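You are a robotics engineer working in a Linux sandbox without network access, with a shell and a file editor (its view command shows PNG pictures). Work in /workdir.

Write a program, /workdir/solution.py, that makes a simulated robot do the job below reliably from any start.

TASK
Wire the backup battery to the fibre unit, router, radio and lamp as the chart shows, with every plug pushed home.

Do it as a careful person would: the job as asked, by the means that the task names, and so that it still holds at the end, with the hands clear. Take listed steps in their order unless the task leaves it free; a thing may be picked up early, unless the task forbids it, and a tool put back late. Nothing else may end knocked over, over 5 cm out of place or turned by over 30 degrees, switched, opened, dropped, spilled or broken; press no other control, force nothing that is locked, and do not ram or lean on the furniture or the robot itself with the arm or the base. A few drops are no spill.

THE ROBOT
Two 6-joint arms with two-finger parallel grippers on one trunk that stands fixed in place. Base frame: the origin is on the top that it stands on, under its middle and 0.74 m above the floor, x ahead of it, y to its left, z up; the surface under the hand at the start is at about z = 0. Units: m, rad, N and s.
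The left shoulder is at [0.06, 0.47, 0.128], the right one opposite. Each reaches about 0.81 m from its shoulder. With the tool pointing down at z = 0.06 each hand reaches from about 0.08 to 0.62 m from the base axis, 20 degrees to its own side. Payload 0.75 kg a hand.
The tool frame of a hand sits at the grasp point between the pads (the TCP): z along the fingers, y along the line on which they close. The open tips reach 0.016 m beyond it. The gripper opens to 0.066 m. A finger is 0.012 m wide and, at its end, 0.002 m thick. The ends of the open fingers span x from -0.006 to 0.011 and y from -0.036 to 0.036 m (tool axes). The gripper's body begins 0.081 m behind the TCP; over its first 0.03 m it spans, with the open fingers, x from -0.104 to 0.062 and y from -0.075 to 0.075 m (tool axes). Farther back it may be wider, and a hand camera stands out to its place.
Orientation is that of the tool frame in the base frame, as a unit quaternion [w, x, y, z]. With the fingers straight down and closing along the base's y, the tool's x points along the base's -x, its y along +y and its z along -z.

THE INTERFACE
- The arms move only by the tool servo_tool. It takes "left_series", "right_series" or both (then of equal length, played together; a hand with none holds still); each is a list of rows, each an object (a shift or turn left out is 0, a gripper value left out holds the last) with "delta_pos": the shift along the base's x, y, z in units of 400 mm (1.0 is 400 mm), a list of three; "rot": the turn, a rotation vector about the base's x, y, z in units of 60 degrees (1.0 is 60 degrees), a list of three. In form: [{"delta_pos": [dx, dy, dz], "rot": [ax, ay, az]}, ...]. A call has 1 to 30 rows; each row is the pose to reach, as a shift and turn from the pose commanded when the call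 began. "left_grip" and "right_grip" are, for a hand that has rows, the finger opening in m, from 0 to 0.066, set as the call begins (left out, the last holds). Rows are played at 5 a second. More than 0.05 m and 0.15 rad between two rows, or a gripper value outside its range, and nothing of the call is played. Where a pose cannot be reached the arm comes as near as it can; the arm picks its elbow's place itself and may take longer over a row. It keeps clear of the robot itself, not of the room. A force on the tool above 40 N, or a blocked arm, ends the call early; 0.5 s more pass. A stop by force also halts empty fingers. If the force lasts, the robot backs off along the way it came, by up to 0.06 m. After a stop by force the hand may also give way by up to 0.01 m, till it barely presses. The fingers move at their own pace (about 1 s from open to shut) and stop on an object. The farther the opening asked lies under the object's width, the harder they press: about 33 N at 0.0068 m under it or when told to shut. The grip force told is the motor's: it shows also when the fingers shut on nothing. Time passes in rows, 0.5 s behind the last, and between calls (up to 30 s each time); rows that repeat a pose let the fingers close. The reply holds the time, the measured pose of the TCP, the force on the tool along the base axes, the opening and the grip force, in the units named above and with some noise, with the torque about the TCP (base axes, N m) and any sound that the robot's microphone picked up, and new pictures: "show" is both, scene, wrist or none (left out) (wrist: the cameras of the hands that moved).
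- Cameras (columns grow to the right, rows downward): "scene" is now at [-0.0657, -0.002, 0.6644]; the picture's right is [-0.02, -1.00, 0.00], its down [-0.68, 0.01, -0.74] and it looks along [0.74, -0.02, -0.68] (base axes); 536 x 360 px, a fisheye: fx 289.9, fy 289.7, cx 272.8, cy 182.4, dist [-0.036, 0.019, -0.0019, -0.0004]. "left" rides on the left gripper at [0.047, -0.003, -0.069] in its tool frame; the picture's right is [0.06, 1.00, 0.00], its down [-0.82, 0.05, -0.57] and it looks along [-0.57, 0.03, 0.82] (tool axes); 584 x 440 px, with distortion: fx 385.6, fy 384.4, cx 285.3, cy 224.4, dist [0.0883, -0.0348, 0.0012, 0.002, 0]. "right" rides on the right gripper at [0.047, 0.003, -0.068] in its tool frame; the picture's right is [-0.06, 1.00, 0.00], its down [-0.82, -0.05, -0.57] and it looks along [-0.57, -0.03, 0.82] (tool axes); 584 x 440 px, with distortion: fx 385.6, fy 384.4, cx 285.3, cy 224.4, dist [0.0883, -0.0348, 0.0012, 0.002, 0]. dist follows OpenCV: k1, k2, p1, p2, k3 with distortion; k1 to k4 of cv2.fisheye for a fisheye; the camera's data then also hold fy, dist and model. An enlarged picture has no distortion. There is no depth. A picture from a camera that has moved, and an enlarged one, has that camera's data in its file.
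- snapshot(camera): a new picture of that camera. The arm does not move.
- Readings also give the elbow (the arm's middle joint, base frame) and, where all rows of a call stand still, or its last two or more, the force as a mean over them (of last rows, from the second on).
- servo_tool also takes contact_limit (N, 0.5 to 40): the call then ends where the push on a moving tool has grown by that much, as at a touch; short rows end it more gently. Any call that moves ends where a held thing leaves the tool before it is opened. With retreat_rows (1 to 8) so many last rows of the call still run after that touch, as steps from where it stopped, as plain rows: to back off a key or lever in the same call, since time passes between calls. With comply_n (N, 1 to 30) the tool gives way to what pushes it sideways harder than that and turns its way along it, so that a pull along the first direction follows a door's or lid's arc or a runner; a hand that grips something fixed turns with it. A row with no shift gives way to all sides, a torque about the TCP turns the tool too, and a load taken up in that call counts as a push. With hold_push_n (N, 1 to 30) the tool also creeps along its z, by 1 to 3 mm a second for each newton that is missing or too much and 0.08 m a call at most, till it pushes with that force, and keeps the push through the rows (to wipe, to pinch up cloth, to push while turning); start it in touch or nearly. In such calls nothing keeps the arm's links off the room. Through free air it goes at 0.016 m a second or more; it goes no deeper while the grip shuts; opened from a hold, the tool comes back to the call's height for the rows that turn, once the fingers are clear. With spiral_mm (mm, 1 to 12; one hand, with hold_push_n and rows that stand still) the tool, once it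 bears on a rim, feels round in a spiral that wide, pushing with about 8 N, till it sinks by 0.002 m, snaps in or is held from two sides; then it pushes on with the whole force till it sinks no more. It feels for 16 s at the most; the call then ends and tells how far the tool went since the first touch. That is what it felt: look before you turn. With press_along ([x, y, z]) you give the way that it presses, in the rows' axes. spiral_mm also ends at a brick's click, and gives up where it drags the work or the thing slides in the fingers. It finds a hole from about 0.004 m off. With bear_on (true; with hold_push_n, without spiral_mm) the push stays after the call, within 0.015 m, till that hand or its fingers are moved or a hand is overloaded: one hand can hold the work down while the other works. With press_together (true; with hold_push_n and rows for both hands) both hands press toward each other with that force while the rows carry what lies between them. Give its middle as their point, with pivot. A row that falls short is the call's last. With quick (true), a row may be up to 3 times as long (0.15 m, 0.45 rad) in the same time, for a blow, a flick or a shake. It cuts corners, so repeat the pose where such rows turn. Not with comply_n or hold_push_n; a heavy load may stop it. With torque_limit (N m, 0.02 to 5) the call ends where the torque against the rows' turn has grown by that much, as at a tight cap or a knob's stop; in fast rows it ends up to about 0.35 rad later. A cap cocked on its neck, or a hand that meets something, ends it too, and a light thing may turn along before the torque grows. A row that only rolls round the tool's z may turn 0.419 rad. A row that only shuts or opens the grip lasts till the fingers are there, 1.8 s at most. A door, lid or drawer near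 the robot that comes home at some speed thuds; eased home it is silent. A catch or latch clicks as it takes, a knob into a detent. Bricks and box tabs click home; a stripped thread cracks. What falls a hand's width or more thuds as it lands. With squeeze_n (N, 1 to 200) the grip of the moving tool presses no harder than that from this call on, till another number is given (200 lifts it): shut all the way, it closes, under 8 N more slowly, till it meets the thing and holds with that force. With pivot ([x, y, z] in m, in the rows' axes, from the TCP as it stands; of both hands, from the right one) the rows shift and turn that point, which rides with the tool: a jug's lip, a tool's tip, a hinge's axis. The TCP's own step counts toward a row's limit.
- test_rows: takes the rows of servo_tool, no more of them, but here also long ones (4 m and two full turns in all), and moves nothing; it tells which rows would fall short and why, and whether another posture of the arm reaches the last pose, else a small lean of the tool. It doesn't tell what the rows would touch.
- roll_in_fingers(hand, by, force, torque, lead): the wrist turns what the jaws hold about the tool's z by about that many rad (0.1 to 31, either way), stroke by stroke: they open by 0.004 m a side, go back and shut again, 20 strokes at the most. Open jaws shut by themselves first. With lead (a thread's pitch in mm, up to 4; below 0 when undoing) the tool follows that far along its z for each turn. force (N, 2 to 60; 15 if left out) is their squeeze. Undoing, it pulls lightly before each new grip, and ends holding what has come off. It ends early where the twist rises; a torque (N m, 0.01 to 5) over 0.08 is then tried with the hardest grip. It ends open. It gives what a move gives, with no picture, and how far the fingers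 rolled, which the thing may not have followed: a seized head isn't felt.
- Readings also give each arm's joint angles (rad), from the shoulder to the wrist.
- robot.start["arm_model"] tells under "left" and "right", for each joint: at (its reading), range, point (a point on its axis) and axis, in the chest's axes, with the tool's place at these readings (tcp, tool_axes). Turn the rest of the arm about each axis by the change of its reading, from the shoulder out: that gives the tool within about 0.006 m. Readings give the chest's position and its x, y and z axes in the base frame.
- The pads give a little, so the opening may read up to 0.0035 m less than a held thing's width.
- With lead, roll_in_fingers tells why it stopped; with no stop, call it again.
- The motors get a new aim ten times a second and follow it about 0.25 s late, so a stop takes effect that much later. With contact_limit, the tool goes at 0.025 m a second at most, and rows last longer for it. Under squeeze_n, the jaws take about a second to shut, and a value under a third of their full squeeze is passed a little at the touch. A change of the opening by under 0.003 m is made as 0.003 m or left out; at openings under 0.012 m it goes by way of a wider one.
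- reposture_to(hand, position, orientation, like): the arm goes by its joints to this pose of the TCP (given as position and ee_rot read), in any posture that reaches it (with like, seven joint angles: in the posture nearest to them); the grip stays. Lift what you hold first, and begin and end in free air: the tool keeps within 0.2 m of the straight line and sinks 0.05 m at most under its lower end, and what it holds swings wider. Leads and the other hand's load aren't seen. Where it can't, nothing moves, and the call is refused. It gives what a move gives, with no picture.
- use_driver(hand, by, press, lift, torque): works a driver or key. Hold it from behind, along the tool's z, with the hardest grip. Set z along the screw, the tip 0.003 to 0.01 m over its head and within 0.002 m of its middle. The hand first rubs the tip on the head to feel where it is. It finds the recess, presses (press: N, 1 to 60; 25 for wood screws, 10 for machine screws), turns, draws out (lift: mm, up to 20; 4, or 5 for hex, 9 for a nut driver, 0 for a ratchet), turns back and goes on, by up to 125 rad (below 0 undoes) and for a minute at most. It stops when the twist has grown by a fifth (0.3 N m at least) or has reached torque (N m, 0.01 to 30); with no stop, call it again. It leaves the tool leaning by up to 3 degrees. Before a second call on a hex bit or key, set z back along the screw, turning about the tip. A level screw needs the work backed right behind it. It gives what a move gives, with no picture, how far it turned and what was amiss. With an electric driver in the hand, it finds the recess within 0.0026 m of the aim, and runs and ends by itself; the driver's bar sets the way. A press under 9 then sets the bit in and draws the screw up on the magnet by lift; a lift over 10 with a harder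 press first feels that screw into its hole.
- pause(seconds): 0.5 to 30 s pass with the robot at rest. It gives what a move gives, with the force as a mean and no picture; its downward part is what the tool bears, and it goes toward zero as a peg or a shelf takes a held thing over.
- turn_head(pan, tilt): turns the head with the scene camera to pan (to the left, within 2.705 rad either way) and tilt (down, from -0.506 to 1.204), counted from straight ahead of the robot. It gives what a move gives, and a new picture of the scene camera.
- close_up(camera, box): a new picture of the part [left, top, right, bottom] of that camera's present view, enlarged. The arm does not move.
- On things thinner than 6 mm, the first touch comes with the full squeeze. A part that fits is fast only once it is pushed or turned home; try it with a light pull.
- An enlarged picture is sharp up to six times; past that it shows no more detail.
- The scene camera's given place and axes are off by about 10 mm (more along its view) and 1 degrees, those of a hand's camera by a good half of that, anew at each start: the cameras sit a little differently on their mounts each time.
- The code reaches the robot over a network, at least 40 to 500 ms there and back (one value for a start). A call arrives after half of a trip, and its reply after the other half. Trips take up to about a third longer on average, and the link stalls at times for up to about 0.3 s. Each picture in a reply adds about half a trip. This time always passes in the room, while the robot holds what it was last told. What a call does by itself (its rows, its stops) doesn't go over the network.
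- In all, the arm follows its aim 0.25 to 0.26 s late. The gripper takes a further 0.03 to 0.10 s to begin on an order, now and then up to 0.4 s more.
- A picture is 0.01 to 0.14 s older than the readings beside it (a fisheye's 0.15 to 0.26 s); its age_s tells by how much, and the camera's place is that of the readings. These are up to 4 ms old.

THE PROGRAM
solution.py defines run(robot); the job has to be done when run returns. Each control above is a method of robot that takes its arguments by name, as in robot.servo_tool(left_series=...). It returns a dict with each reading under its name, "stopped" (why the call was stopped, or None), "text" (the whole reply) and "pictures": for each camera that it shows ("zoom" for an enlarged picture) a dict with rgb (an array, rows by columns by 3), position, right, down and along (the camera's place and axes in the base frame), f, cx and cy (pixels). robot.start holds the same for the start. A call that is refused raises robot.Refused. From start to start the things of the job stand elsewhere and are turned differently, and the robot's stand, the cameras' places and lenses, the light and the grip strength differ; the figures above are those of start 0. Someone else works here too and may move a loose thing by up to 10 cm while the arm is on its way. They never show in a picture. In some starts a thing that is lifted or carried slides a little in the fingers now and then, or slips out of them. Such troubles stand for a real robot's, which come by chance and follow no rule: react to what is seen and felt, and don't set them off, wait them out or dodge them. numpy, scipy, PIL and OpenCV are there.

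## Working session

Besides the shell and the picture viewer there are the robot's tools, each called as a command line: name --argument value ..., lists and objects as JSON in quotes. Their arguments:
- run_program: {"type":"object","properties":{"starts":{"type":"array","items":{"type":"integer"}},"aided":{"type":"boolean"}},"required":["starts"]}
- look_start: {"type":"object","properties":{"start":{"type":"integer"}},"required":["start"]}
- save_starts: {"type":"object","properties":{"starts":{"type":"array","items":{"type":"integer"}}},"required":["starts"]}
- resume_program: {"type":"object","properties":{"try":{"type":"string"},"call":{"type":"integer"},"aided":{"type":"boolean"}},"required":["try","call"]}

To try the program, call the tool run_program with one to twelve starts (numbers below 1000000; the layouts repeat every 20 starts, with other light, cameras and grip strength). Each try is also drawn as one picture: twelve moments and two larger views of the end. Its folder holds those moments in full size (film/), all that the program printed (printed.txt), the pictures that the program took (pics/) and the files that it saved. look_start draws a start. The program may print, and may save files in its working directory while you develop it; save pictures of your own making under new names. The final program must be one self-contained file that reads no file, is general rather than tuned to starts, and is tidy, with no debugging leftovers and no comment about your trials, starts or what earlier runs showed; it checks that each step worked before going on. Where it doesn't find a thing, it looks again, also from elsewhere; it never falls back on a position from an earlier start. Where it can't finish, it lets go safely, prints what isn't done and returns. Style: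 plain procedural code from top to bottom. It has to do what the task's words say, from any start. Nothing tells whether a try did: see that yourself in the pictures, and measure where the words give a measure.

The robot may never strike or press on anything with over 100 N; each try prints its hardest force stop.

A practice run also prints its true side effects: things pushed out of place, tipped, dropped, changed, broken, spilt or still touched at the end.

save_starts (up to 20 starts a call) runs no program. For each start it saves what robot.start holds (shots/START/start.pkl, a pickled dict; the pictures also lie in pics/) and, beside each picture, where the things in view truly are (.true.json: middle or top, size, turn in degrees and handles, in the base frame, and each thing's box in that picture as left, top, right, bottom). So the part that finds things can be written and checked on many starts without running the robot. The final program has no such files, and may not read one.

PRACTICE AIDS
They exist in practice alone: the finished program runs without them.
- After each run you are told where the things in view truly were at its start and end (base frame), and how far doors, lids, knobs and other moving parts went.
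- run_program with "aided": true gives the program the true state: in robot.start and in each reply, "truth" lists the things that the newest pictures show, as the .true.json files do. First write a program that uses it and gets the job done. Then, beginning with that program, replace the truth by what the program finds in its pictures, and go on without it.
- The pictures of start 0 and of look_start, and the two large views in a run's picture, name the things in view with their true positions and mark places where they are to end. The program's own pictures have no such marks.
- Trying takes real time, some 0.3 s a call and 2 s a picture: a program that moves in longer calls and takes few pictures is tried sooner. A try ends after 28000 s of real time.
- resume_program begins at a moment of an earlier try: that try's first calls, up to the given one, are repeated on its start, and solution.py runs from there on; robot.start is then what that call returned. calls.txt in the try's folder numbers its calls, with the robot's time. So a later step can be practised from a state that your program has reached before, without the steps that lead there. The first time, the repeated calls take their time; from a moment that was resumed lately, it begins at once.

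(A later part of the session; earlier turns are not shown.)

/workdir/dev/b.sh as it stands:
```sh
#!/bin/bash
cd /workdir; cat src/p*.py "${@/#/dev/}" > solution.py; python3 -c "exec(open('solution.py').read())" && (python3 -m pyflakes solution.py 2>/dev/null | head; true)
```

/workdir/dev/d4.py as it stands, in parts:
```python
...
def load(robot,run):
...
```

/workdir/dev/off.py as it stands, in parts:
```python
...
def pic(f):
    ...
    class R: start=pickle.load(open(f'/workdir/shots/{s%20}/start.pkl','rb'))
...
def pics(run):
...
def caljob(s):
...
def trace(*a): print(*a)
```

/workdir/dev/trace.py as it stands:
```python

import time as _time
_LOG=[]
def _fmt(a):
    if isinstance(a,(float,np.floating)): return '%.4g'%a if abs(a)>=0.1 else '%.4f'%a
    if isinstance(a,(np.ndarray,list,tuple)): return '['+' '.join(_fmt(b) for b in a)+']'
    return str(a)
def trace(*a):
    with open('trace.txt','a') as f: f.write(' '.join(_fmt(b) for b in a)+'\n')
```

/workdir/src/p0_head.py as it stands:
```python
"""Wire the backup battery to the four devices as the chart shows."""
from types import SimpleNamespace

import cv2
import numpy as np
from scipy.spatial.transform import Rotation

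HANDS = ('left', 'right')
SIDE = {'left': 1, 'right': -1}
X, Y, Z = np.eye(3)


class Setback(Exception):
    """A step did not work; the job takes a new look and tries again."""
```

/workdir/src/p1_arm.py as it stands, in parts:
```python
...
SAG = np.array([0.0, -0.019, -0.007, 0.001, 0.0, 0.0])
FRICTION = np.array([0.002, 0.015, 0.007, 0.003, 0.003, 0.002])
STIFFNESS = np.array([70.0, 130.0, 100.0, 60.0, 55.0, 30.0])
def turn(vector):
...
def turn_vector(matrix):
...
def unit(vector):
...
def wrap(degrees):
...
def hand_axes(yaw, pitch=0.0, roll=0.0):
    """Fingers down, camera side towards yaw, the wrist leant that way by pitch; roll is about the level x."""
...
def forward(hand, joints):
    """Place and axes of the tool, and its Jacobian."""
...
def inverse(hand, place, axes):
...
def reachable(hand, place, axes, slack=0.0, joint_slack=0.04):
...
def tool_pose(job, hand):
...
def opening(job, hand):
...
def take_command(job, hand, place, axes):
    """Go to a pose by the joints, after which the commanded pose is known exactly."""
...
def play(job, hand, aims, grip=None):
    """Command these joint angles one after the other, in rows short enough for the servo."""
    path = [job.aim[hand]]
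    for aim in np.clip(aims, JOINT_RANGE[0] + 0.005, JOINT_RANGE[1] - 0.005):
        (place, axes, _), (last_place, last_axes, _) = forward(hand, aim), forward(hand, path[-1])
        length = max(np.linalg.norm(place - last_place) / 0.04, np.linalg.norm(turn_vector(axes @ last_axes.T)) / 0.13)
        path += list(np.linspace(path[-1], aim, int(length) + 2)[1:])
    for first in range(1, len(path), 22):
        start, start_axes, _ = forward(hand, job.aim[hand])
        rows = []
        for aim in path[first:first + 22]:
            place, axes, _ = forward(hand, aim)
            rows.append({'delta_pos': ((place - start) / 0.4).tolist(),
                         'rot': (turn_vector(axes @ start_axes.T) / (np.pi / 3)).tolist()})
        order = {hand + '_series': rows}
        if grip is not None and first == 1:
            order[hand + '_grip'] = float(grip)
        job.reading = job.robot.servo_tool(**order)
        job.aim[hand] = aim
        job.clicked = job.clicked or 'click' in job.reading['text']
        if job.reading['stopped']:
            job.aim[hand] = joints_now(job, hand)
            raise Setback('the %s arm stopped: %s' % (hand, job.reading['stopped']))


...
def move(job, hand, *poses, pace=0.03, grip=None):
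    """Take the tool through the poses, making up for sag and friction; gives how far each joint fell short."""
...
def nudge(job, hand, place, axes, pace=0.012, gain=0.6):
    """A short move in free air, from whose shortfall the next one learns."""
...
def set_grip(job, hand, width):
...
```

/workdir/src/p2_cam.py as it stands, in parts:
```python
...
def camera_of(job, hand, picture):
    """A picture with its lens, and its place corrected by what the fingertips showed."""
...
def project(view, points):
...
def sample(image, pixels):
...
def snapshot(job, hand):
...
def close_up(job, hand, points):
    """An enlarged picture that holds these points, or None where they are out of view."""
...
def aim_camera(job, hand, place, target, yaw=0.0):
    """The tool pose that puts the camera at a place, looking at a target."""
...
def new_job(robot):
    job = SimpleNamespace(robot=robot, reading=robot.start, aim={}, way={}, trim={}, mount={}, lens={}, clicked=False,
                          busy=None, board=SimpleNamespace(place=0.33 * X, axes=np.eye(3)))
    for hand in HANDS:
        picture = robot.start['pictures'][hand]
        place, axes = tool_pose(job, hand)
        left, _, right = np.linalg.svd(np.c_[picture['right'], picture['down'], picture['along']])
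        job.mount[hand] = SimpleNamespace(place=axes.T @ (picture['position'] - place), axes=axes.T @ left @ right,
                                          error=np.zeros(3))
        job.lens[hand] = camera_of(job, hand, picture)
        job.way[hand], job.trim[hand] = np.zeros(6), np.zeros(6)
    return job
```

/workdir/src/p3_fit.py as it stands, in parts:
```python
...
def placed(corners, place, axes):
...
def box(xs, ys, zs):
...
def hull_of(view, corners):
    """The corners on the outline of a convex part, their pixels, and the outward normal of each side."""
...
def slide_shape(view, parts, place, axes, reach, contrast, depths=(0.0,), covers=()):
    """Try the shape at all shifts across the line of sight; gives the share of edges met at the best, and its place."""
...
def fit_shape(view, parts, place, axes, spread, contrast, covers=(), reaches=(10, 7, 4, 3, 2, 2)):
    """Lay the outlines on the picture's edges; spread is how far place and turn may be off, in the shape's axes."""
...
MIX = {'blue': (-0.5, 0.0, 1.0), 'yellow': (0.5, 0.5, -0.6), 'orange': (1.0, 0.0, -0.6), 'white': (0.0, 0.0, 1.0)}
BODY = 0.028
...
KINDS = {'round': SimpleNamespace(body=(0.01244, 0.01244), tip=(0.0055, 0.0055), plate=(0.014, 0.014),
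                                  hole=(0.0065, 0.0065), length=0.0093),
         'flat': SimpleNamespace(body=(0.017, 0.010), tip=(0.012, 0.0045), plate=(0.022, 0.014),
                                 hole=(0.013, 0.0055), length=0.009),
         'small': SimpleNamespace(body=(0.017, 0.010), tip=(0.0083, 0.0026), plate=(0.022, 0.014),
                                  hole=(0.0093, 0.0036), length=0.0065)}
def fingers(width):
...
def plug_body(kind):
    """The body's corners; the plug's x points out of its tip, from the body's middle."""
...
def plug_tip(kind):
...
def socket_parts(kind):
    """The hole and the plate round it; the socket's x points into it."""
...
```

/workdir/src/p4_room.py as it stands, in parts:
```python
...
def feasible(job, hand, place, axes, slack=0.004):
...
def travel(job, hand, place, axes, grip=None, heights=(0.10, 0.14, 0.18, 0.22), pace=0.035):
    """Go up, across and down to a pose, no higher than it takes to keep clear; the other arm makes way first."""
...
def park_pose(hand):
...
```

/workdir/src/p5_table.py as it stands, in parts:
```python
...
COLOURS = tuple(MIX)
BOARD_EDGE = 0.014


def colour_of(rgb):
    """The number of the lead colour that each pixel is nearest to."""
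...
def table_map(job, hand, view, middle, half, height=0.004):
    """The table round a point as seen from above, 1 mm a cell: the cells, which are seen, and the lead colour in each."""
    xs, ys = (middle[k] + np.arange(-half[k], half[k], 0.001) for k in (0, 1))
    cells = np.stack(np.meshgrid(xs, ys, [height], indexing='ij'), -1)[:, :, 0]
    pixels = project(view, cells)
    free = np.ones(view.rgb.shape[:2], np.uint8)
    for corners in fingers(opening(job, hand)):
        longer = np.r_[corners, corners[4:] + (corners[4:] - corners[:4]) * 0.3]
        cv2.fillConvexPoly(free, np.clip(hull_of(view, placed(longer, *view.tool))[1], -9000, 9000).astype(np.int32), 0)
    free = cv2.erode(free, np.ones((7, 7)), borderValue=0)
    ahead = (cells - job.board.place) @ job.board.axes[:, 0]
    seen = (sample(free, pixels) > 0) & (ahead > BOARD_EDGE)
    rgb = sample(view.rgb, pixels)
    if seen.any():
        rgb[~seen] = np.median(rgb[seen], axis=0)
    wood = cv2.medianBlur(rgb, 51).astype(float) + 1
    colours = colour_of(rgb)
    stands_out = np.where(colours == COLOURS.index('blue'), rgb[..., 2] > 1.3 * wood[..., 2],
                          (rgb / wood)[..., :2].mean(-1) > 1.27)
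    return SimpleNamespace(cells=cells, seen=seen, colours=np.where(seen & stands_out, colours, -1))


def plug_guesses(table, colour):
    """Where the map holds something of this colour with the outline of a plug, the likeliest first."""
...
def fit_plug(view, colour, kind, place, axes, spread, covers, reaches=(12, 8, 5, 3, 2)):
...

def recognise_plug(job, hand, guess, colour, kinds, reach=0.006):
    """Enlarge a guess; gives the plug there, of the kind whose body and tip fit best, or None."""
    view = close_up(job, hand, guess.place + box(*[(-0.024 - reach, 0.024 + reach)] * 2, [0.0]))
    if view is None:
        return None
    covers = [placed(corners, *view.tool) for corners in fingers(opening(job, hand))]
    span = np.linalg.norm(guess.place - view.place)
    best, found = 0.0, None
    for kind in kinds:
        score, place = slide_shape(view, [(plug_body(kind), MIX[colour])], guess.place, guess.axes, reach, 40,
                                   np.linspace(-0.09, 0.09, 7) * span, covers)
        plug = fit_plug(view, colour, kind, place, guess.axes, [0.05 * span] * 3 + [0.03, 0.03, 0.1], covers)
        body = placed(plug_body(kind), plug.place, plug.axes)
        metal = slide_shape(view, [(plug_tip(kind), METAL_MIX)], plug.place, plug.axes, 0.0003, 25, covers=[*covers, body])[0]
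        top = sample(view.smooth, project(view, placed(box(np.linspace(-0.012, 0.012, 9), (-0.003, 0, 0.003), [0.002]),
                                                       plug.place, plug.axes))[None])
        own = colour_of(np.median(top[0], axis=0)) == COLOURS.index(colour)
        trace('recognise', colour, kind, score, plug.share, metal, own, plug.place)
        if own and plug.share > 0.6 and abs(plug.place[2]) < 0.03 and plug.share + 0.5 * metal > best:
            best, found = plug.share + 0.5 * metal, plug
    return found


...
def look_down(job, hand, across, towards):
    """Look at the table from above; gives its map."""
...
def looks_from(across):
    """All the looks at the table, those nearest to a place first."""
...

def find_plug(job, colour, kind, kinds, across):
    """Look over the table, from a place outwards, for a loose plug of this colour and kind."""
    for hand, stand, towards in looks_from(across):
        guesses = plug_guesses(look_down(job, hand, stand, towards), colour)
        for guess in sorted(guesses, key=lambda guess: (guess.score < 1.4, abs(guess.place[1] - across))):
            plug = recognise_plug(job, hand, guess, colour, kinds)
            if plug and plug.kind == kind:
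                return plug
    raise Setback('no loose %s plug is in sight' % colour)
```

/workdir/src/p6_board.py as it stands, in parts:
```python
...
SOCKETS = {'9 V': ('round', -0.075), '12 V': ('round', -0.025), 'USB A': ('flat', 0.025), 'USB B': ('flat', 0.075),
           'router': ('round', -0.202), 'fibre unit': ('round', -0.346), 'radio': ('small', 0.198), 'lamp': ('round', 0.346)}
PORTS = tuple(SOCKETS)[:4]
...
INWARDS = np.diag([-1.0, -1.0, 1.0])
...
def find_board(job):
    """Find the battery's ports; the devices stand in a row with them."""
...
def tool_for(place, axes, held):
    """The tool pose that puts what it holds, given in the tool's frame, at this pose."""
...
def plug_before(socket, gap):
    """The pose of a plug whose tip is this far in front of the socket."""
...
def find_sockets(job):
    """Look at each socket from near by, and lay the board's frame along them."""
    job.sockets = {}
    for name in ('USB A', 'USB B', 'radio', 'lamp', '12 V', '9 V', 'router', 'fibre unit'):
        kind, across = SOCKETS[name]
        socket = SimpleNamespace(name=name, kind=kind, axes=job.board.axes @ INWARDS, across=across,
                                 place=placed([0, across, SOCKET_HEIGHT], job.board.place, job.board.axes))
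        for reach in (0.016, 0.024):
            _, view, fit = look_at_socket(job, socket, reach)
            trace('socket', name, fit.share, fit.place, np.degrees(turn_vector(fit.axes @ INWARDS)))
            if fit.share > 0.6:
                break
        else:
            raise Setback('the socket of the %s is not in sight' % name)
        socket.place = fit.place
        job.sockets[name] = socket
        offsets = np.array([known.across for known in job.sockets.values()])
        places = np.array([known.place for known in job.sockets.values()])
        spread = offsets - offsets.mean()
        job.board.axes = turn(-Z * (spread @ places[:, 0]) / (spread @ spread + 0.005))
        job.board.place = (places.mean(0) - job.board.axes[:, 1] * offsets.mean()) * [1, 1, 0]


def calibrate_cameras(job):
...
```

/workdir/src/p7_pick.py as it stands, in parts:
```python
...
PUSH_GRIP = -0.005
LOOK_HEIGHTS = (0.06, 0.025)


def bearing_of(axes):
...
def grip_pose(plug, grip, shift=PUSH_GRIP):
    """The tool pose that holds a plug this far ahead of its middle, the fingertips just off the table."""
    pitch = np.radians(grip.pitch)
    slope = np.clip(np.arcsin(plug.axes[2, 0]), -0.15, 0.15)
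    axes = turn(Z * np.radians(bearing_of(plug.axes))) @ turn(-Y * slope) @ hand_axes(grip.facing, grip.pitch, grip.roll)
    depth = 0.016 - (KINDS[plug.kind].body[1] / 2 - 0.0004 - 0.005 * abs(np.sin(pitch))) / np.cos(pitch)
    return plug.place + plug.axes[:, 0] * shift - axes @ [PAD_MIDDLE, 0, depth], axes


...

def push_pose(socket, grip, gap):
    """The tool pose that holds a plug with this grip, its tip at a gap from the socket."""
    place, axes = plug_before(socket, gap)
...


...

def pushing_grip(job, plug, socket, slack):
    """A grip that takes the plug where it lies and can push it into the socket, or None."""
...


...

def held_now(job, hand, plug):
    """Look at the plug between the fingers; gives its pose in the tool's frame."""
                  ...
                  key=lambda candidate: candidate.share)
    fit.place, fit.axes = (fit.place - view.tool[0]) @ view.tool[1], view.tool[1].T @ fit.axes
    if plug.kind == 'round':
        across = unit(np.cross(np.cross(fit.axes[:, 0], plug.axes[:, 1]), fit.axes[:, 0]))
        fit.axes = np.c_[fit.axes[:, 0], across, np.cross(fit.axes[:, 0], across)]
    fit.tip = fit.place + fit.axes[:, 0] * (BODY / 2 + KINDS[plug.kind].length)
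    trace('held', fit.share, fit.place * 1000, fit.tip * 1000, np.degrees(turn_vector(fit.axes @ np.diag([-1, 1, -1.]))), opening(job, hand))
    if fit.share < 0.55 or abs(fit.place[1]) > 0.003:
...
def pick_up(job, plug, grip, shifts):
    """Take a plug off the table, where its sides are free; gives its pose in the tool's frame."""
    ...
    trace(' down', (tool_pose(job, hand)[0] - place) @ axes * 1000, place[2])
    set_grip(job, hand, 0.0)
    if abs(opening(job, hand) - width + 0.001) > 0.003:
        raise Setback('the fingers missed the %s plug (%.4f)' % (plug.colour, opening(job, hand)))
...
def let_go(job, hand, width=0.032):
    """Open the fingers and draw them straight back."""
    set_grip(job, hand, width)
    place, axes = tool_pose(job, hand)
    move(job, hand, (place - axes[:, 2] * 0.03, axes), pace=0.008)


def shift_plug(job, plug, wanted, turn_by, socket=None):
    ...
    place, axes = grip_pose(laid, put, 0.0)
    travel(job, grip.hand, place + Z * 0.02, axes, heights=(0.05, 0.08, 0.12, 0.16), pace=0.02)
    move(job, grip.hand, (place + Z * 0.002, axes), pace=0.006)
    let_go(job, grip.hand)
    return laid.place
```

```bash
cd /workdir; python3 - <<'E'
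f='src/p7_pick.py'; s=open(f).read()
a=s.index('def push_pose'); b=s.index('def pushing_grip')
s=s[:a]+'''def push_pose(socket, grip, gap, shift=PUSH_GRIP):
    """The tool pose that holds a plug with this grip, its tip at a gap from the socket."""
    place, axes = plug_before(socket, gap)
    return grip_pose(SimpleNamespace(kind=socket.kind, place=place, axes=axes),
                     SimpleNamespace(**{**vars(grip), 'roll': grip.lean}), shift)


def stances(job, socket):
    """The hands, pitches and sideways leans with which a plug can be pushed into a socket, the best first."""
    for lean in (0, 10, -10, 20, -20) if socket.kind == 'round' else (0,):
        grips = [SimpleNamespace(hand=hand, facing=180, pitch=pitch, roll=0, lean=lean)
                 for pitch in (18, 14, 22, 11, 26, 8, 30, 5, 34, 2, -2) for hand in HANDS]
        grips = [grip for grip in grips if feasible(job, grip.hand, *push_pose(socket, grip, -KINDS[socket.kind].length))
                 and reachable(grip.hand, *push_pose(socket, grip, 0.008), 0.003)]
        if grips:
            return grips
    return []


'''+s[b:]
s=s.replace('''    axes = turn(Z * np.radians(bearing_of(plug.axes))) @ turn(-Y * slope) @ hand_axes(grip.facing, grip.pitch, grip.roll)''','''    axes = turn(Z * np.radians(bearing_of(plug.axes))) @ turn(-Y * slope) @ hand_axes(grip.facing, grip.pitch, grip.roll)''')
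s=s.replace("heights=(0.05, 0.08, 0.12, 0.16), pace=0.02)","heights=CARRY_HEIGHTS, pace=0.02)")
s=s.replace("LOOK_HEIGHTS = (0.06, 0.025)\n","LOOK_HEIGHTS = (0.06, 0.025)\nCARRY_HEIGHTS = (0.085, 0.12, 0.16, 0.2)\n")
s=s.replace("    set_grip(job, hand, 0.0)\n    if abs(opening","    job.holding = 'loose'\n    set_grip(job, hand, 0.0)\n    if abs(opening")
s=s.replace('''    set_grip(job, hand, width)
    place, axes = tool_pose(job, hand)
    move(job, hand, (place - axes[:, 2] * 0.03, axes), pace=0.008)''','''    set_grip(job, hand, width)
    job.holding = None
    place, axes = tool_pose(job, hand)
    move(job, hand, (place - axes[:, 2] * 0.03, axes), pace=0.008)''')
s=s.replace("    return laid.place\n","    return laid.place[1]\n")
open(f,'w').write(s)

f='src/p2_cam.py'; s=open(f).read()
s=s.replace("lens={}, clicked=False,\n                          busy=None, board","lens={}, busy=None,\n                          holding=None, filled=[], board")
open(f,'w').write(s)
f='src/p1_arm.py'; s=open(f).read()
s=s.replace("        job.clicked = job.clicked or 'click' in job.reading['text']\n","        trace('sound', job.reading['text'].split('sound')[-1][:80]) if 'sound' in job.reading['text'] else None\n")
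open(f,'w').write(s)

f='src/p5_table.py'; s=open(f).read()
s=s.replace('''    free = cv2.erode(free, np.ones((7, 7)), borderValue=0)
    ahead = (cells - job.board.place) @ job.board.axes[:, 0]
    seen = (sample(free, pixels) > 0) & (ahead > BOARD_EDGE)
''','''    for socket in job.filled:
        corners = placed(box((-0.045, 0.0), *[(-0.013, 0.013)] * 2), socket.place, socket.axes)
        cv2.fillConvexPoly(free, np.clip(hull_of(view, corners)[1], -9000, 9000).astype(np.int32), 0)
    free = cv2.erode(free, np.ones((7, 7)), borderValue=0)
    ahead, across, _ = np.moveaxis((cells - job.board.place) @ job.board.axes, -1, 0)
    seen = (sample(free, pixels) > 0) & (ahead > BOARD_EDGE) & (ahead < TABLE_EDGES[0]) & (np.abs(across) < TABLE_EDGES[1])
''')
s=s.replace("BOARD_EDGE = 0.014\n","BOARD_EDGE = 0.014\nTABLE_EDGES = (0.32, 0.58)\n")
a=s.index('def find_plug')
s=s[:a]+'''def find_plug(job, colour, kind, kinds, across, within):
    """Look over the table, from a place outwards, for a loose plug of this colour and kind."""
    for hand, stand, towards in looks_from(across):
        if abs(towards - across) > within + 0.1:
            break
        guesses = plug_guesses(look_down(job, hand, stand, towards), colour)
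        trace('look', hand, towards, [np.r_[guess.place[:2], guess.score] for guess in guesses])
        for guess in sorted(guesses, key=lambda guess: (guess.score < 1.4, abs(guess.place[1] - across))):
            plug = abs(guess.place[1] - across) < within and recognise_plug(job, hand, guess, colour, kinds)
            if plug and plug.kind == kind:
                return plug
    raise Setback('no loose %s plug is in sight' % colour)


'''
open(f,'w').write(s)
E
cat > src/p8_push.py <<'E'
# ---------------------------------------------------------------- pushing a plug into its socket

# How far a socket may be from where it is thought to be: seen whole, and seen half hidden by the plug.
CLEAR_SPREAD = [0.003] * 3 + [0.03] * 3
HIDDEN_SPREAD = [0.0001, 0.002, 0.002] + [0.002] * 3
HOME_GAP = 0.0006


def sight(job, hand, plug, socket, reach, spread):
    """Look at the socket past a plug, given in the tool's frame; gives the socket as seen, and how the plug stands to it."""
    view = close_up(job, hand, placed(box([0.0], *[(-0.011 - reach, 0.011 + reach)] * 2), socket.place, socket.axes))
    if view is None:
        raise Setback('the socket of the %s is out of view' % socket.name)
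    pose = placed(plug.place, *view.tool), view.tool[1] @ plug.axes
    covers = ([placed(corners, *view.tool) for corners in fingers(opening(job, hand))]
              + [placed(corners, *pose) for corners in (plug_body(plug.kind), plug_tip(plug.kind))])
    parts, inwards, ray = socket_parts(socket.kind), socket.axes[:, 0], unit(socket.place - view.place)
    _, place = slide_shape(view, parts, socket.place, socket.axes, reach, 40,
                           np.linspace(-reach, reach, 5) if reach > 0.006 else (0.0,), covers)
    if reach <= 0.006:
        place = place - ray * ((place - socket.place) @ inwards) / (ray @ inwards)
    seen = SimpleNamespace(**{**vars(socket), **vars(fit_shape(view, parts, place, socket.axes, spread, 10, covers))})
    seen.ray = ray @ seen.axes
    seen.miss = (placed([BODY / 2 + KINDS[plug.kind].length, 0, 0], *pose) - seen.place) @ seen.axes
    # Once the tip is in the hole, the upper rim of the body tells how far it has yet to go.
    half = KINDS[plug.kind].body[1] / 2
    rim = (placed([BODY / 2, 0, half], *pose) - seen.place) @ seen.axes
    seen.gap = (rim[2] - half) * seen.ray[0] / seen.ray[2] - rim[0]
    trace(' sight', seen.share, 'miss', seen.miss * 1000, 'gap', seen.gap * 1000, np.degrees(turn_vector(seen.axes.T @ pose[1])), 'at', seen.place * 1000, np.degrees(turn_vector(seen.axes @ INWARDS)), 'F', job.reading[hand + '_contact_force'])
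    if seen.share < 0.35:
        raise Setback('the socket of the %s is not in sight' % socket.name)
    return seen


def press(job, hand, tip, axes, way, force):
    """Aim the joints so that the tip, where it is, pushes along a way, with the tool in these axes."""
    joints = inverse(hand, placed(tip, *tool_pose(job, hand)) - axes @ tip, axes)
    torques = forward(hand, joints)[2].T @ np.r_[force * way, np.cross(axes @ tip, force * way)]
    aim = joints + SAG + job.trim[hand] + FRICTION * job.way[hand] + torques / STIFFNESS
    play(job, hand, list(np.linspace(job.aim[hand], aim, 5)[1:]) + [aim])


def enter(job, hand, held, seen):
    """Bring the tip up to the hole in shorter and shorter steps, looking after each, and into it; gives the tool's axes."""
    for gap in (0.009, 0.005, 0.003, 0.0022, 0.0018, 0.0015):
        nudge(job, hand, *tool_for(*plug_before(seen, gap), held), pace=0.003, gain=0.9)
        seen = sight(job, hand, held, seen, 0.004, HIDDEN_SPREAD)
        if gap < 0.004 and np.abs(seen.miss[1:]).max() < (0.0009 if held.kind == 'round' else 0.0006):
            break
    place, axes = tool_for(*plug_before(seen, -0.005), held)
    move(job, hand, (place, axes), pace=0.002)
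    return seen, axes


def insert(job, grip, held, socket):
    """Put the held plug into its socket and push it harder and harder, till it is home or slides in the fingers."""
    hand, length = grip.hand, KINDS[held.kind].length
    held.axes = held.axes @ turn(X * np.radians(grip.lean))
    travel(job, hand, *tool_for(*plug_before(socket, 0.024), held), heights=CARRY_HEIGHTS, pace=0.02)
    held = held_now(job, hand, held)
    seen = sight(job, hand, held, socket, 0.012, CLEAR_SPREAD)
    for attempt in range(6):
        nudge(job, hand, *tool_for(*plug_before(seen, 0.015), held), pace=0.003, gain=0.9)
        held = held_now(job, hand, held)
        if not feasible(job, hand, *tool_for(*plug_before(seen, -length), held), -0.003) or held.tip[0] > -length - 0.006:
            raise Setback('the %s plug has slid too far in the fingers' % held.colour)
        seen = sight(job, hand, held, seen, 0.005, HIDDEN_SPREAD if attempt else CLEAR_SPREAD)
        seen, axes = enter(job, hand, held, seen)
        first, was_home = held, False
        for force in (0, 6, 9, 12, 15, 18, 21):
            if force:
                press(job, hand, held.tip, axes, seen.axes[:, 0], force)
            held = held_now(job, hand, held)
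            now = sight(job, hand, held, seen, 0.003, HIDDEN_SPREAD)
            inside = now.miss[0] > 0.0012 and now.gap < length - 0.002
            trace('push', force, 'gap', now.gap * 1000, inside, 'slid', (held.place - first.place) * 1000)
            if inside and socket not in job.filled:
                job.holding = 'plugged'
                job.filled.append(socket)
            off_hole = abs(now.miss[1]) > 0.0012 or abs(now.miss[2]) > 0.0015 or force >= 9
            slid = (held.place - first.place) @ held.axes[:, 0] < -0.003
            if slid or (not inside and off_hole) or (now.gap < HOME_GAP and (was_home or force >= 12)):
                break
            was_home = now.gap < HOME_GAP
        if inside:
            socket.place, socket.axes, socket.grip = now.place, now.axes, grip
            press(job, hand, held.tip, axes, seen.axes[:, 0], 1.0)
            return let_go(job, hand)
        # The tip stands on the plate, which shows how far off the plate truly is.
        seen.place = now.place + seen.axes @ now.ray * np.clip(0.7 * now.miss[0], -0.001, 0.001) / now.ray[0]
        move(job, hand, tool_for(*plug_before(seen, 0.012), held), pace=0.004)
    raise Setback('the %s plug does not find the hole of the %s' % (held.colour, socket.name))


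def inspect(job, socket):
    """Look at a socket with the empty hand; gives it as seen, with the plug that sits in it, or None."""
    hand, kind, colour = socket.grip.hand, socket.kind, socket.colour
    place, axes = push_pose(socket, socket.grip, -KINDS[kind].length)
    travel(job, hand, place - axes[:, 2] * 0.03, axes, grip=0.04, heights=CARRY_HEIGHTS)
    home, axes = plug_before(socket, 0.002 - KINDS[kind].length)
    view = close_up(job, hand, placed(box(*[(-0.026, 0.026)] * 2, [0.0]), home, axes))
    covers = [placed(corners, *view.tool) for corners in fingers(opening(job, hand))]
    _, place = slide_shape(view, [(plug_body(kind), MIX[colour])], home, axes, 0.009, 40, np.linspace(-0.006, 0.006, 5), covers)
    plug = fit_plug(view, colour, kind, place, axes, [0.004] * 3 + [0.2 if kind == 'round' else 0.05, 0.05, 0.05], covers)
    offset = (plug.place - home) @ axes
    trace('inspect', socket.name, plug.share, offset * 1000, np.degrees(turn_vector(axes.T @ plug.axes)))
    if plug.share < 0.55 or np.abs(offset[1:]).max() > 0.007 or not has_colour(view, plug):
        return None
    plug.axes = rolled_like(plug.axes, axes)
    seen = sight(job, hand, in_tool(view, plug), socket, 0.005, HIDDEN_SPREAD)
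    seen.plug = plug
    return seen


def push_from_behind(job, socket, plug):
    """Shut the fingers on the collar of a plug that is not yet home, and push on the back of its body."""
    hand, way = socket.grip.hand, plug.axes[:, 0]
    place, axes = grip_pose(plug, SimpleNamespace(**{**vars(socket.grip), 'roll': socket.grip.lean}), -BODY / 2 - 0.009)
    set_grip(job, hand, 0.026)
    for height in (0.025, 0.012, 0.0):
        nudge(job, hand, place - axes[:, 2] * height, axes, pace=0.005)
    job.holding = 'plugged'
    set_grip(job, hand, 0.0)
    trace('behind', opening(job, hand), (tool_pose(job, hand)[0] - place) @ axes * 1000)
    tip = (plug.place + way * BODY / 2 - place) @ axes
    for force in (6, 10, 14, 18, 21, 1):
        press(job, hand, tip, axes, way, force)
        trace(' behind', force, (tool_pose(job, hand)[0] - place) @ plug.axes * 1000, job.reading[hand + '_contact_force'])
    let_go(job, hand)


E
cat > src/p9_main.py <<'E'
# ---------------------------------------------------------------- reading the chart

# The chart's colours, as parts of its paper's white. Each row has a port, a lead's stripe and a device's label.
STRIPES = {'yellow': (0.97, 0.83, 0.2), 'blue': (0.22, 0.38, 0.8), 'white': (1.02, 1.02, 1.05), 'orange': (1.0, 0.52, 0.2)}
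LABELS = {'fibre unit': (1.02, 1.02, 1.05), 'router': (0.18, 0.18, 0.2), 'radio': (0.85, 0.24, 0.22), 'lamp': (0.22, 0.55, 0.38)}
PORT_COLUMN = (0.47, 0.5, 0.55)


def best_order(rows):
    """For each cell, the best sum that gives each row one name of its own, and the number of that order."""
    sums = np.array([sum(rows[name][row] for row, name in enumerate(order)) for order in permutations(rows)])
    return sums.max(0), sums.argmax(0)


def match_chart(job, view):
    """Lay four rows over the chart, at all places and slants; gives the best match and its rows."""
    best = (0.0, None)
    for slant in np.linspace(-0.12, 0.12, 7):
        across, height = np.meshgrid(np.arange(-0.2, 0.22, 0.004), np.arange(0.44, 0.08, -0.001))
        height = height + slant * across
        points = np.stack([-0.19 - 0.36 * (height - 0.26), across, height], -1)
        rgb = sample(view.smooth, project(view, placed(points, job.board.place, job.board.axes)))
        rgb = rgb / np.percentile(rgb[110:250, 35:70], 70, axis=(0, 1))

        def rows(colour, size, aside, pitch):
            likeness = cv2.blur(np.exp(-((rgb - colour) ** 2).sum(-1) / 0.08), size)
            return [np.roll(likeness, (-row * pitch, -aside), (0, 1))[30:170, 25:80] for row in range(4)]

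        for pitch in range(39, 49):
            leads, lead_order = best_order({name: rows(colour, (20, 3), 0, pitch) for name, colour in STRIPES.items()})
            devices, device_order = best_order({name: rows(colour, (6, 24), 25, pitch) for name, colour in LABELS.items()})
            total = (leads + devices + sum(rows(PORT_COLUMN, (5, 40), -24, pitch))) / 12
            cell = np.unravel_index(total.argmax(), total.shape)
            if total[cell] > best[0]:
                best = (total[cell], list(zip(PORTS, list(permutations(STRIPES))[lead_order[cell]],
                                              list(permutations(LABELS))[device_order[cell]])))
    return best


def read_chart(job):
    """Gives the chart's rows: port, colour of the lead and device."""
    middle = placed([-0.19, 0.01, 0.26], job.board.place, job.board.axes)
    for hand, across in (('left', 0.30), ('right', 0.30), ('left', 0.24), ('right', 0.24)):
        travel(job, hand, *aim_camera(job, hand, np.array([0.49, across * SIDE[hand], 0.25]), middle, 40 * SIDE[hand]),
               grip=0.066, heights=(0.2,))
        score, rows = match_chart(job, snapshot(job, hand))
        trace('chart', score, rows)
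        if score > 0.55:
            return rows
    raise Setback('the chart cannot be read')


# ---------------------------------------------------------------- the job

def recover(job):
    """After a setback, lay down or leave what the hand holds, and draw the hand back."""
    hand = job.busy
    for _ in range(3) if hand else ():
        try:
            place, axes = tool_pose(job, hand)
            if job.holding == 'loose' and opening(job, hand) > 0.002:
                clear = place + X * max(0.0, job.board.place[0] + 0.1 - place[0])
                move(job, hand, (clear, axes), (np.r_[clear[:2], min(place[2], 0.022)], axes), pace=0.008)
            elif job.holding == 'plugged':
                move(job, hand, (place, axes))
            return let_go(job, hand, max(0.032, opening(job, hand)))
        except (Setback, job.robot.Refused):
            job.holding = None


def attempt(job, step, *arguments, tries):
    """Try a step till it says that it is done; gives whether it is."""
    for _ in range(tries):
        try:
            if step(job, *arguments):
                return True
        except (Setback, job.robot.Refused) as setback:
            print('Setback:', setback)
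            trace('SETBACK', setback)
            recover(job)
    return False


def draw_aside(job, device, ahead):
    """Draw a lead by its device end to that side of the table, which brings its other end before the battery."""
    side = np.sign(device.across)
    wanted = placed([ahead, 0.5 * side, 0], job.board.place, job.board.axes)
    plug = find_plug(job, device.colour, device.kind, device.kinds, job.board.place[1] + 0.28 * side, 0.32)
    if abs(plug.place[1] - wanted[1]) > 0.05:
        device.lies = shift_plug(job, plug, wanted, 0.0)
    return True


def connect(job, socket):
    """Take the next step towards a plug that is home in this socket; gives whether it is seen to be."""
    trace('== connect', socket.name, job.reading['time_s'])
    if socket in job.filled:
        seen = inspect(job, socket)
        if seen and seen.gap < HOME_GAP:
            return True
        if seen:
            return push_from_behind(job, socket, seen.plug)
        job.filled.remove(socket)
        socket.lies = socket.place[1]
    plug = find_plug(job, socket.colour, socket.kind, socket.kinds, socket.lies, 1.2)
    grip = pushing_grip(job, plug, socket, 0.008)
    if grip:
        socket.lies = socket.place[1]
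        insert(job, grip, pick_up(job, plug, grip, (PUSH_GRIP,)), socket)
    else:
        socket.lies = shift_plug(job, plug, socket.place + 0.12 * X, wrap(180 - bearing_of(plug.axes)), socket)
    return False


def survey(job):
    """Learn the cameras, find the sockets and give each its lead from the chart."""
    calibrate_cameras(job)
    find_board(job)
    find_sockets(job)
    for port, colour, device in read_chart(job):
        ends = job.sockets[port], job.sockets[device]
        for socket in ends:
            socket.colour, socket.kinds = colour, sorted({end.kind for end in ends})
            socket.lies, socket.stances = socket.place[1], stances(job, socket)
            trace(socket.name, colour, [(grip.hand, grip.pitch, grip.lean) for grip in socket.stances])
    return True


def run(robot):
    job = new_job(robot)
    for hand in HANDS:
        take_command(job, hand, *park_pose(hand))
    undone = list(SOCKETS)
    if attempt(job, survey, tries=2):
        for name, ahead in (('lamp', 0.2), ('radio', 0.11), ('fibre unit', 0.2), ('router', 0.11)):
            attempt(job, draw_aside, job.sockets[name], ahead, tries=3)
        order = [job.sockets[name] for name in ('USB B', 'USB A', '9 V', '12 V', 'router', 'fibre unit', 'radio', 'lamp')]
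        for _ in range(4):
            job.disturbed = False
            undone = [socket.name for socket in order if not attempt(job, connect, socket, tries=9)]
            break
    for hand in HANDS:
        attempt(job, park, hand, tries=1)
    print('Not done: the plugs of ' + ', '.join(undone) if undone else 'All eight plugs are home.')
E
python3 - <<'E'
f='/workdir/src/p0_head.py'; s=open(f).read()
s=s.replace("from types import","from itertools import permutations\nfrom types import"); open(f,'w').write(s)
f='/workdir/src/p5_table.py'; s=open(f).read()
s=s.replace('''        top = sample(view.smooth, project(view, placed(box(np.linspace(-0.012, 0.012, 9), (-0.003, 0, 0.003), [0.002]),
                                                       plug.place, plug.axes))[None])
        own = colour_of(np.median(top[0], axis=0)) == COLOURS.index(colour)
''','''        own = has_colour(view, plug)
''')
s=s.replace('''def recognise_plug(''','''def has_colour(view, plug):
    top = placed(box(np.linspace(-0.012, 0.012, 9), (-0.003, 0, 0.003), [0.002]), plug.place, plug.axes)
    return COLOURS[colour_of(np.median(sample(view.smooth, project(view, top)[None])[0], axis=0))] == plug.colour


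def recognise_plug(''')
open(f,'w').write(s)
f='/workdir/src/p7_pick.py'; s=open(f).read()
s=s.replace('''    fit.place, fit.axes = (fit.place - view.tool[0]) @ view.tool[1], view.tool[1].T @ fit.axes
    if plug.kind == 'round':
        across = unit(np.cross(np.cross(fit.axes[:, 0], plug.axes[:, 1]), fit.axes[:, 0]))
        fit.axes = np.c_[fit.axes[:, 0], across, np.cross(fit.axes[:, 0], across)]
    fit.tip = fit.place + fit.axes[:, 0] * (BODY / 2 + KINDS[plug.kind].length)
''','''    if plug.kind == 'round':
        fit.axes = rolled_like(fit.axes, axes)
    fit = in_tool(view, fit)
''')
s=s.replace('''def held_now(''','''def rolled_like(axes, model):
    across = unit(np.cross(np.cross(axes[:, 0], model[:, 1]), axes[:, 0]))
    return np.c_[axes[:, 0], across, np.cross(axes[:, 0], across)]


def in_tool(view, plug):
    """A plug's pose, and its tip, in the frame of the tool that carries the camera."""
    place, axes = (plug.place - view.tool[0]) @ view.tool[1], view.tool[1].T @ plug.axes
    tip = place + axes[:, 0] * (BODY / 2 + KINDS[plug.kind].length)
    return SimpleNamespace(**{**vars(plug), 'place': place, 'axes': axes, 'tip': tip})


def held_now(''')
open(f,'w').write(s)
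E
cat > dev/t14.py <<'E'
exec(open('/workdir/dev/off.py').read())
import time
for s in range(10):
    job=caljob(s); job.board.place=pickle.load(open(f'/workdir/runs/019_start{s}/board.pkl','rb'))*[1,1,0]
    allp=[(f,h) for f,h,k in pics(f'019_start{s}') if k!='zoom']
    L=[f for f,h in allp if h=='left']; R=[f for f,h in allp if h=='right']
    for h,f in (('left',L[5]),('left',L[4]))+((('right',R[-1]),) if R else ()):
        t=time.time(); r=match_chart(job,camera_of(job,h,pic(f))); print(s,h,f[-13:],round(r[0],2),[a[1][0]+a[2][:2] for a in r[1]],round(time.time()-t,1))
E
python3 dev/t14.py; python3 - <<'E'
exec(open('/workdir/dev/off.py').read())
# sign of the lean
s=SimpleNamespace(kind='round',place=np.array([0.3,0,0.042]),axes=INWARDS)
g=SimpleNamespace(hand='right',facing=180,pitch=18,roll=0,lean=10)
print(push_pose(s,g,0)[1])
held=SimpleNamespace(place=np.zeros(3),axes=hand_axes(180,18).T@turn(X*np.radians(10)))
print(tool_for(*plug_before(s,0),held)[1])
E
```

```text
0 left /020_left.png 0.71 ['yfi', 'bro', 'wra', 'ola'] 1.1
0 left /017_left.png 0.16 ['yra', 'wla', 'oro', 'bfi'] 1.0
0 right 071_right.png 0.71 ['yfi', 'bro', 'wra', 'ola'] 1.0
1 left /020_left.png 0.75 ['yfi', 'bro', 'wra', 'ola'] 1.2
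1 left /017_left.png 0.1 ['wro', 'bra', 'ola', 'yfi'] 1.2
2 left /019_left.png 0.72 ['yfi', 'bro', 'wra', 'ola'] 0.9
2 left /017_left.png 0.16 ['yfi', 'bro', 'wra', 'ola'] 0.8
2 right 070_right.png 0.67 ['yfi', 'bro', 'wra', 'ola'] 1.0
3 left /019_left.png 0.78 ['yfi', 'bro', 'wra', 'ola'] 1.0
3 left /017_left.png 0.11 ['wra', 'yla', 'bro', 'ofi'] 1.0
3 right 062_right.png 0.74 ['yfi', 'bro', 'wra', 'ola'] 0.9
4 left /019_left.png 0.71 ['yfi', 'bro', 'wra', 'ola'] 0.9
4 left /017_left.png 0.14 ['bro', 'yla', 'ora', 'wfi'] 0.9
5 left /020_left.png 0.66 ['yfi', 'bro', 'wra', 'ola'] 1.1
5 left /017_left.png 0.16 ['bro', 'yla', 'ora', 'wfi'] 1.2
6 left /020_left.png 0.72 ['yfi', 'bro', 'wra', 'ola'] 1.0
6 left /017_left.png 0.14 ['ola', 'bra', 'wro', 'yfi'] 0.9
6 right 065_right.png 0.72 ['yfi', 'bro', 'wra', 'ola'] 0.9
7 left /020_left.png 0.8 ['yfi', 'bro', 'wra', 'ola'] 0.8
7 left /018_left.png 0.13 ['bra', 'ola', 'wro', 'yfi'] 0.9
7 right 074_right.png 0.78 ['yfi', 'bro', 'wra', 'ola'] 0.9
8 left /020_left.png 0.75 ['yfi', 'bro', 'wra', 'ola'] 0.9
8 left /017_left.png 0.13 ['ola', 'yra', 'bro', 'wfi'] 0.9
9 left /020_left.png 0.76 ['yfi', 'bro', 'wra', 'ola'] 0.8
9 left /017_left.png 0.14 ['wla', 'ora', 'yro', 'bfi'] 0.9
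9 right 069_right.png 0.75 ['yfi', 'bro', 'wra', 'ola'] 0.9
[[ 0.951 -0.    -0.309]
 [ 0.054 -0.985  0.165]
 [-0.304 -0.174 -0.937]]
[[ 0.951 -0.    -0.309]
 [ 0.054 -0.985  0.165]
 [-0.304 -0.174 -0.937]]
```

```bash
cd /workdir; python3 - <<'E'
def sub(f,*pairs):
    s=open('src/'+f).read()
    for a,b in pairs:
        assert a in s,(f,a); s=s.replace(a,b)
    open('src/'+f,'w').write(s)
sub('p2_cam.py',("filled=[]","sockets={}"))
sub('p5_table.py',("    for socket in job.filled:\n","    for socket in [socket for socket in job.sockets.values() if socket.filled]:\n"))
sub('p6_board.py',("across=across,\n","across=across, filled=False,\n"))
sub('p8_push.py',("""            if inside and socket not in job.filled:
                job.holding = 'plugged'
                job.filled.append(socket)
""","""            if inside:
                job.holding, socket.filled, socket.grip = 'plugged', True, grip
"""),("socket.place, socket.axes, socket.grip = now.place, now.axes, grip","socket.place, socket.axes = now.place, now.axes"),
("        # The tip stands on the plate, which","        job.holding, socket.filled = 'loose', False\n        # The tip stands on the plate, which"))
sub('p9_main.py',("    if socket in job.filled:","    if socket.filled:"),("        job.filled.remove(socket)\n        socket.lies = socket.place[1]\n","        socket.filled = False\n"))
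E
cat > dev/sub.py <<'E'
def sub(f,*pairs):
    s=open('/workdir/src/'+f).read()
    for a,b in pairs:
        assert s.count(a)>=1,(f,a); s=s.replace(a,b)
    open('/workdir/src/'+f,'w').write(s)
E
dev/b.sh trace.py
```

```text
(no output)
```

run_program --starts '[0]'

```text
start 0: the program ran to its end; ended at 2829 s after 1679 calls; force stops 4, the hardest at 40 N; side effects: none; picture: runs/024_start0/film.png
truly, at the start (base frame, m): yellow lead middle [0.447, -0.094, 0.003]; yellow round plug middle [0.478, 0.149, 0.006], turned 7.0 degrees; yellow round plug middle [0.386, -0.333, 0.006], turned 170.0 degrees; blue lead middle [0.4, -0.004, 0.004]; blue round plug middle [0.407, 0.242, 0.006], turned 3.0 degrees; blue round plug middle [0.424, -0.248, 0.006], turned -162.0 degrees; white lead middle [0.516, -0.017, 0.003]; white flat plug middle [0.485, -0.26, 0.005], turned 173.0 degrees; white small flat plug middle [0.548, 0.226, 0.005], turned -7.0 degrees; orange lead middle [0.457, 0.096, 0.003]; orange flat plug middle [0.377, -0.128, 0.005], turned 148.0 degrees
truly, at the end (base frame, m): yellow lead middle [0.472, -0.194, 0.007]; yellow round plug middle [0.405, -0.358, 0.006], turned 92.0 degrees; blue lead middle [0.448, -0.156, 0.018]; white lead middle [0.483, 0.063, 0.01]; white small flat plug middle [0.416, 0.222, 0.005], turned 67.0 degrees; orange lead middle [0.463, 0.223, 0.008]; orange round plug middle [0.425, 0.44, 0.006], turned 43.0 degrees
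adings are from after the stop); the commanded pose is now the measured one
Setback: no loose orange plug is in sight
Setback: no loose orange plug is in sight
Setback: no loose orange plug is in sight
Setback: no loose orange plug is in sight
Setback: no loose orange plug is in sight
Setback: the white plug is no longer where it was
Setback: the white plug is no longer where it was
Setback: the right arm stopped: stopped in row 5 (right hand): the force on the tool passed its limit at 40 N (the readings are from after the stop); the commanded pose is now the measured one
Setback: the right arm stopped: stopped in row 4 (right hand): the held thing left the tool; the commanded pose is now the measured one
Setback: the right arm stopped: stopped in row 2 (right hand): the force on the tool passed its limit at 40 N (the readings are from after the stop); the commanded pose is now the measured one
Setback: the right arm stopped: stopped in row 5 (right hand): the force on the tool passed its limit at 40 N (the readings are from after the stop); the commanded pose is now the measured one
Setback: the right arm stopped: stopped in row 5 (right hand): the arm was blocked; the commanded pose is now the measured one
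Setback: the right arm stopped: stopped in row 5 (right hand): the held thing left the tool; the commanded pose is now the measured one
Setback: the yellow plug lies otherwise than it seemed to
Setback: the yellow plug lies otherwise than it seemed to
Setback: the yellow plug lies otherwise than it seemed to
Setback: the yellow plug lies otherwise than it seemed to
Setback: the yellow plug lies otherwise than it seemed to
Setback: the yellow plug lies otherwise than it seemed to
Setback: the yellow plug lies otherwise than it seemed to
Setback: the socket of the fibre unit is not in sight
Setback: the socket of the fibre unit is not in sight
Setback: the socket of the fibre unit is not in sight
Setback: the socket of the fibre unit is not in sight
Setback: the white plug has slid too far in the fingers
Setback: the white plug has slid too far in the fingers
Setback: the white plug has slid too far in the fingers
Setback: the white plug has slid too far in the fingers
Setback: the white plug has slid too far in the fingers
Setback: the white plug has slid too far in the fingers
Setback: the white plug has slid too far in the fingers
Setback: the white plug has slid too far in the fingers
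Not done: the plugs of USB B, USB A, 9 V, fibre unit, radio, lamp
```

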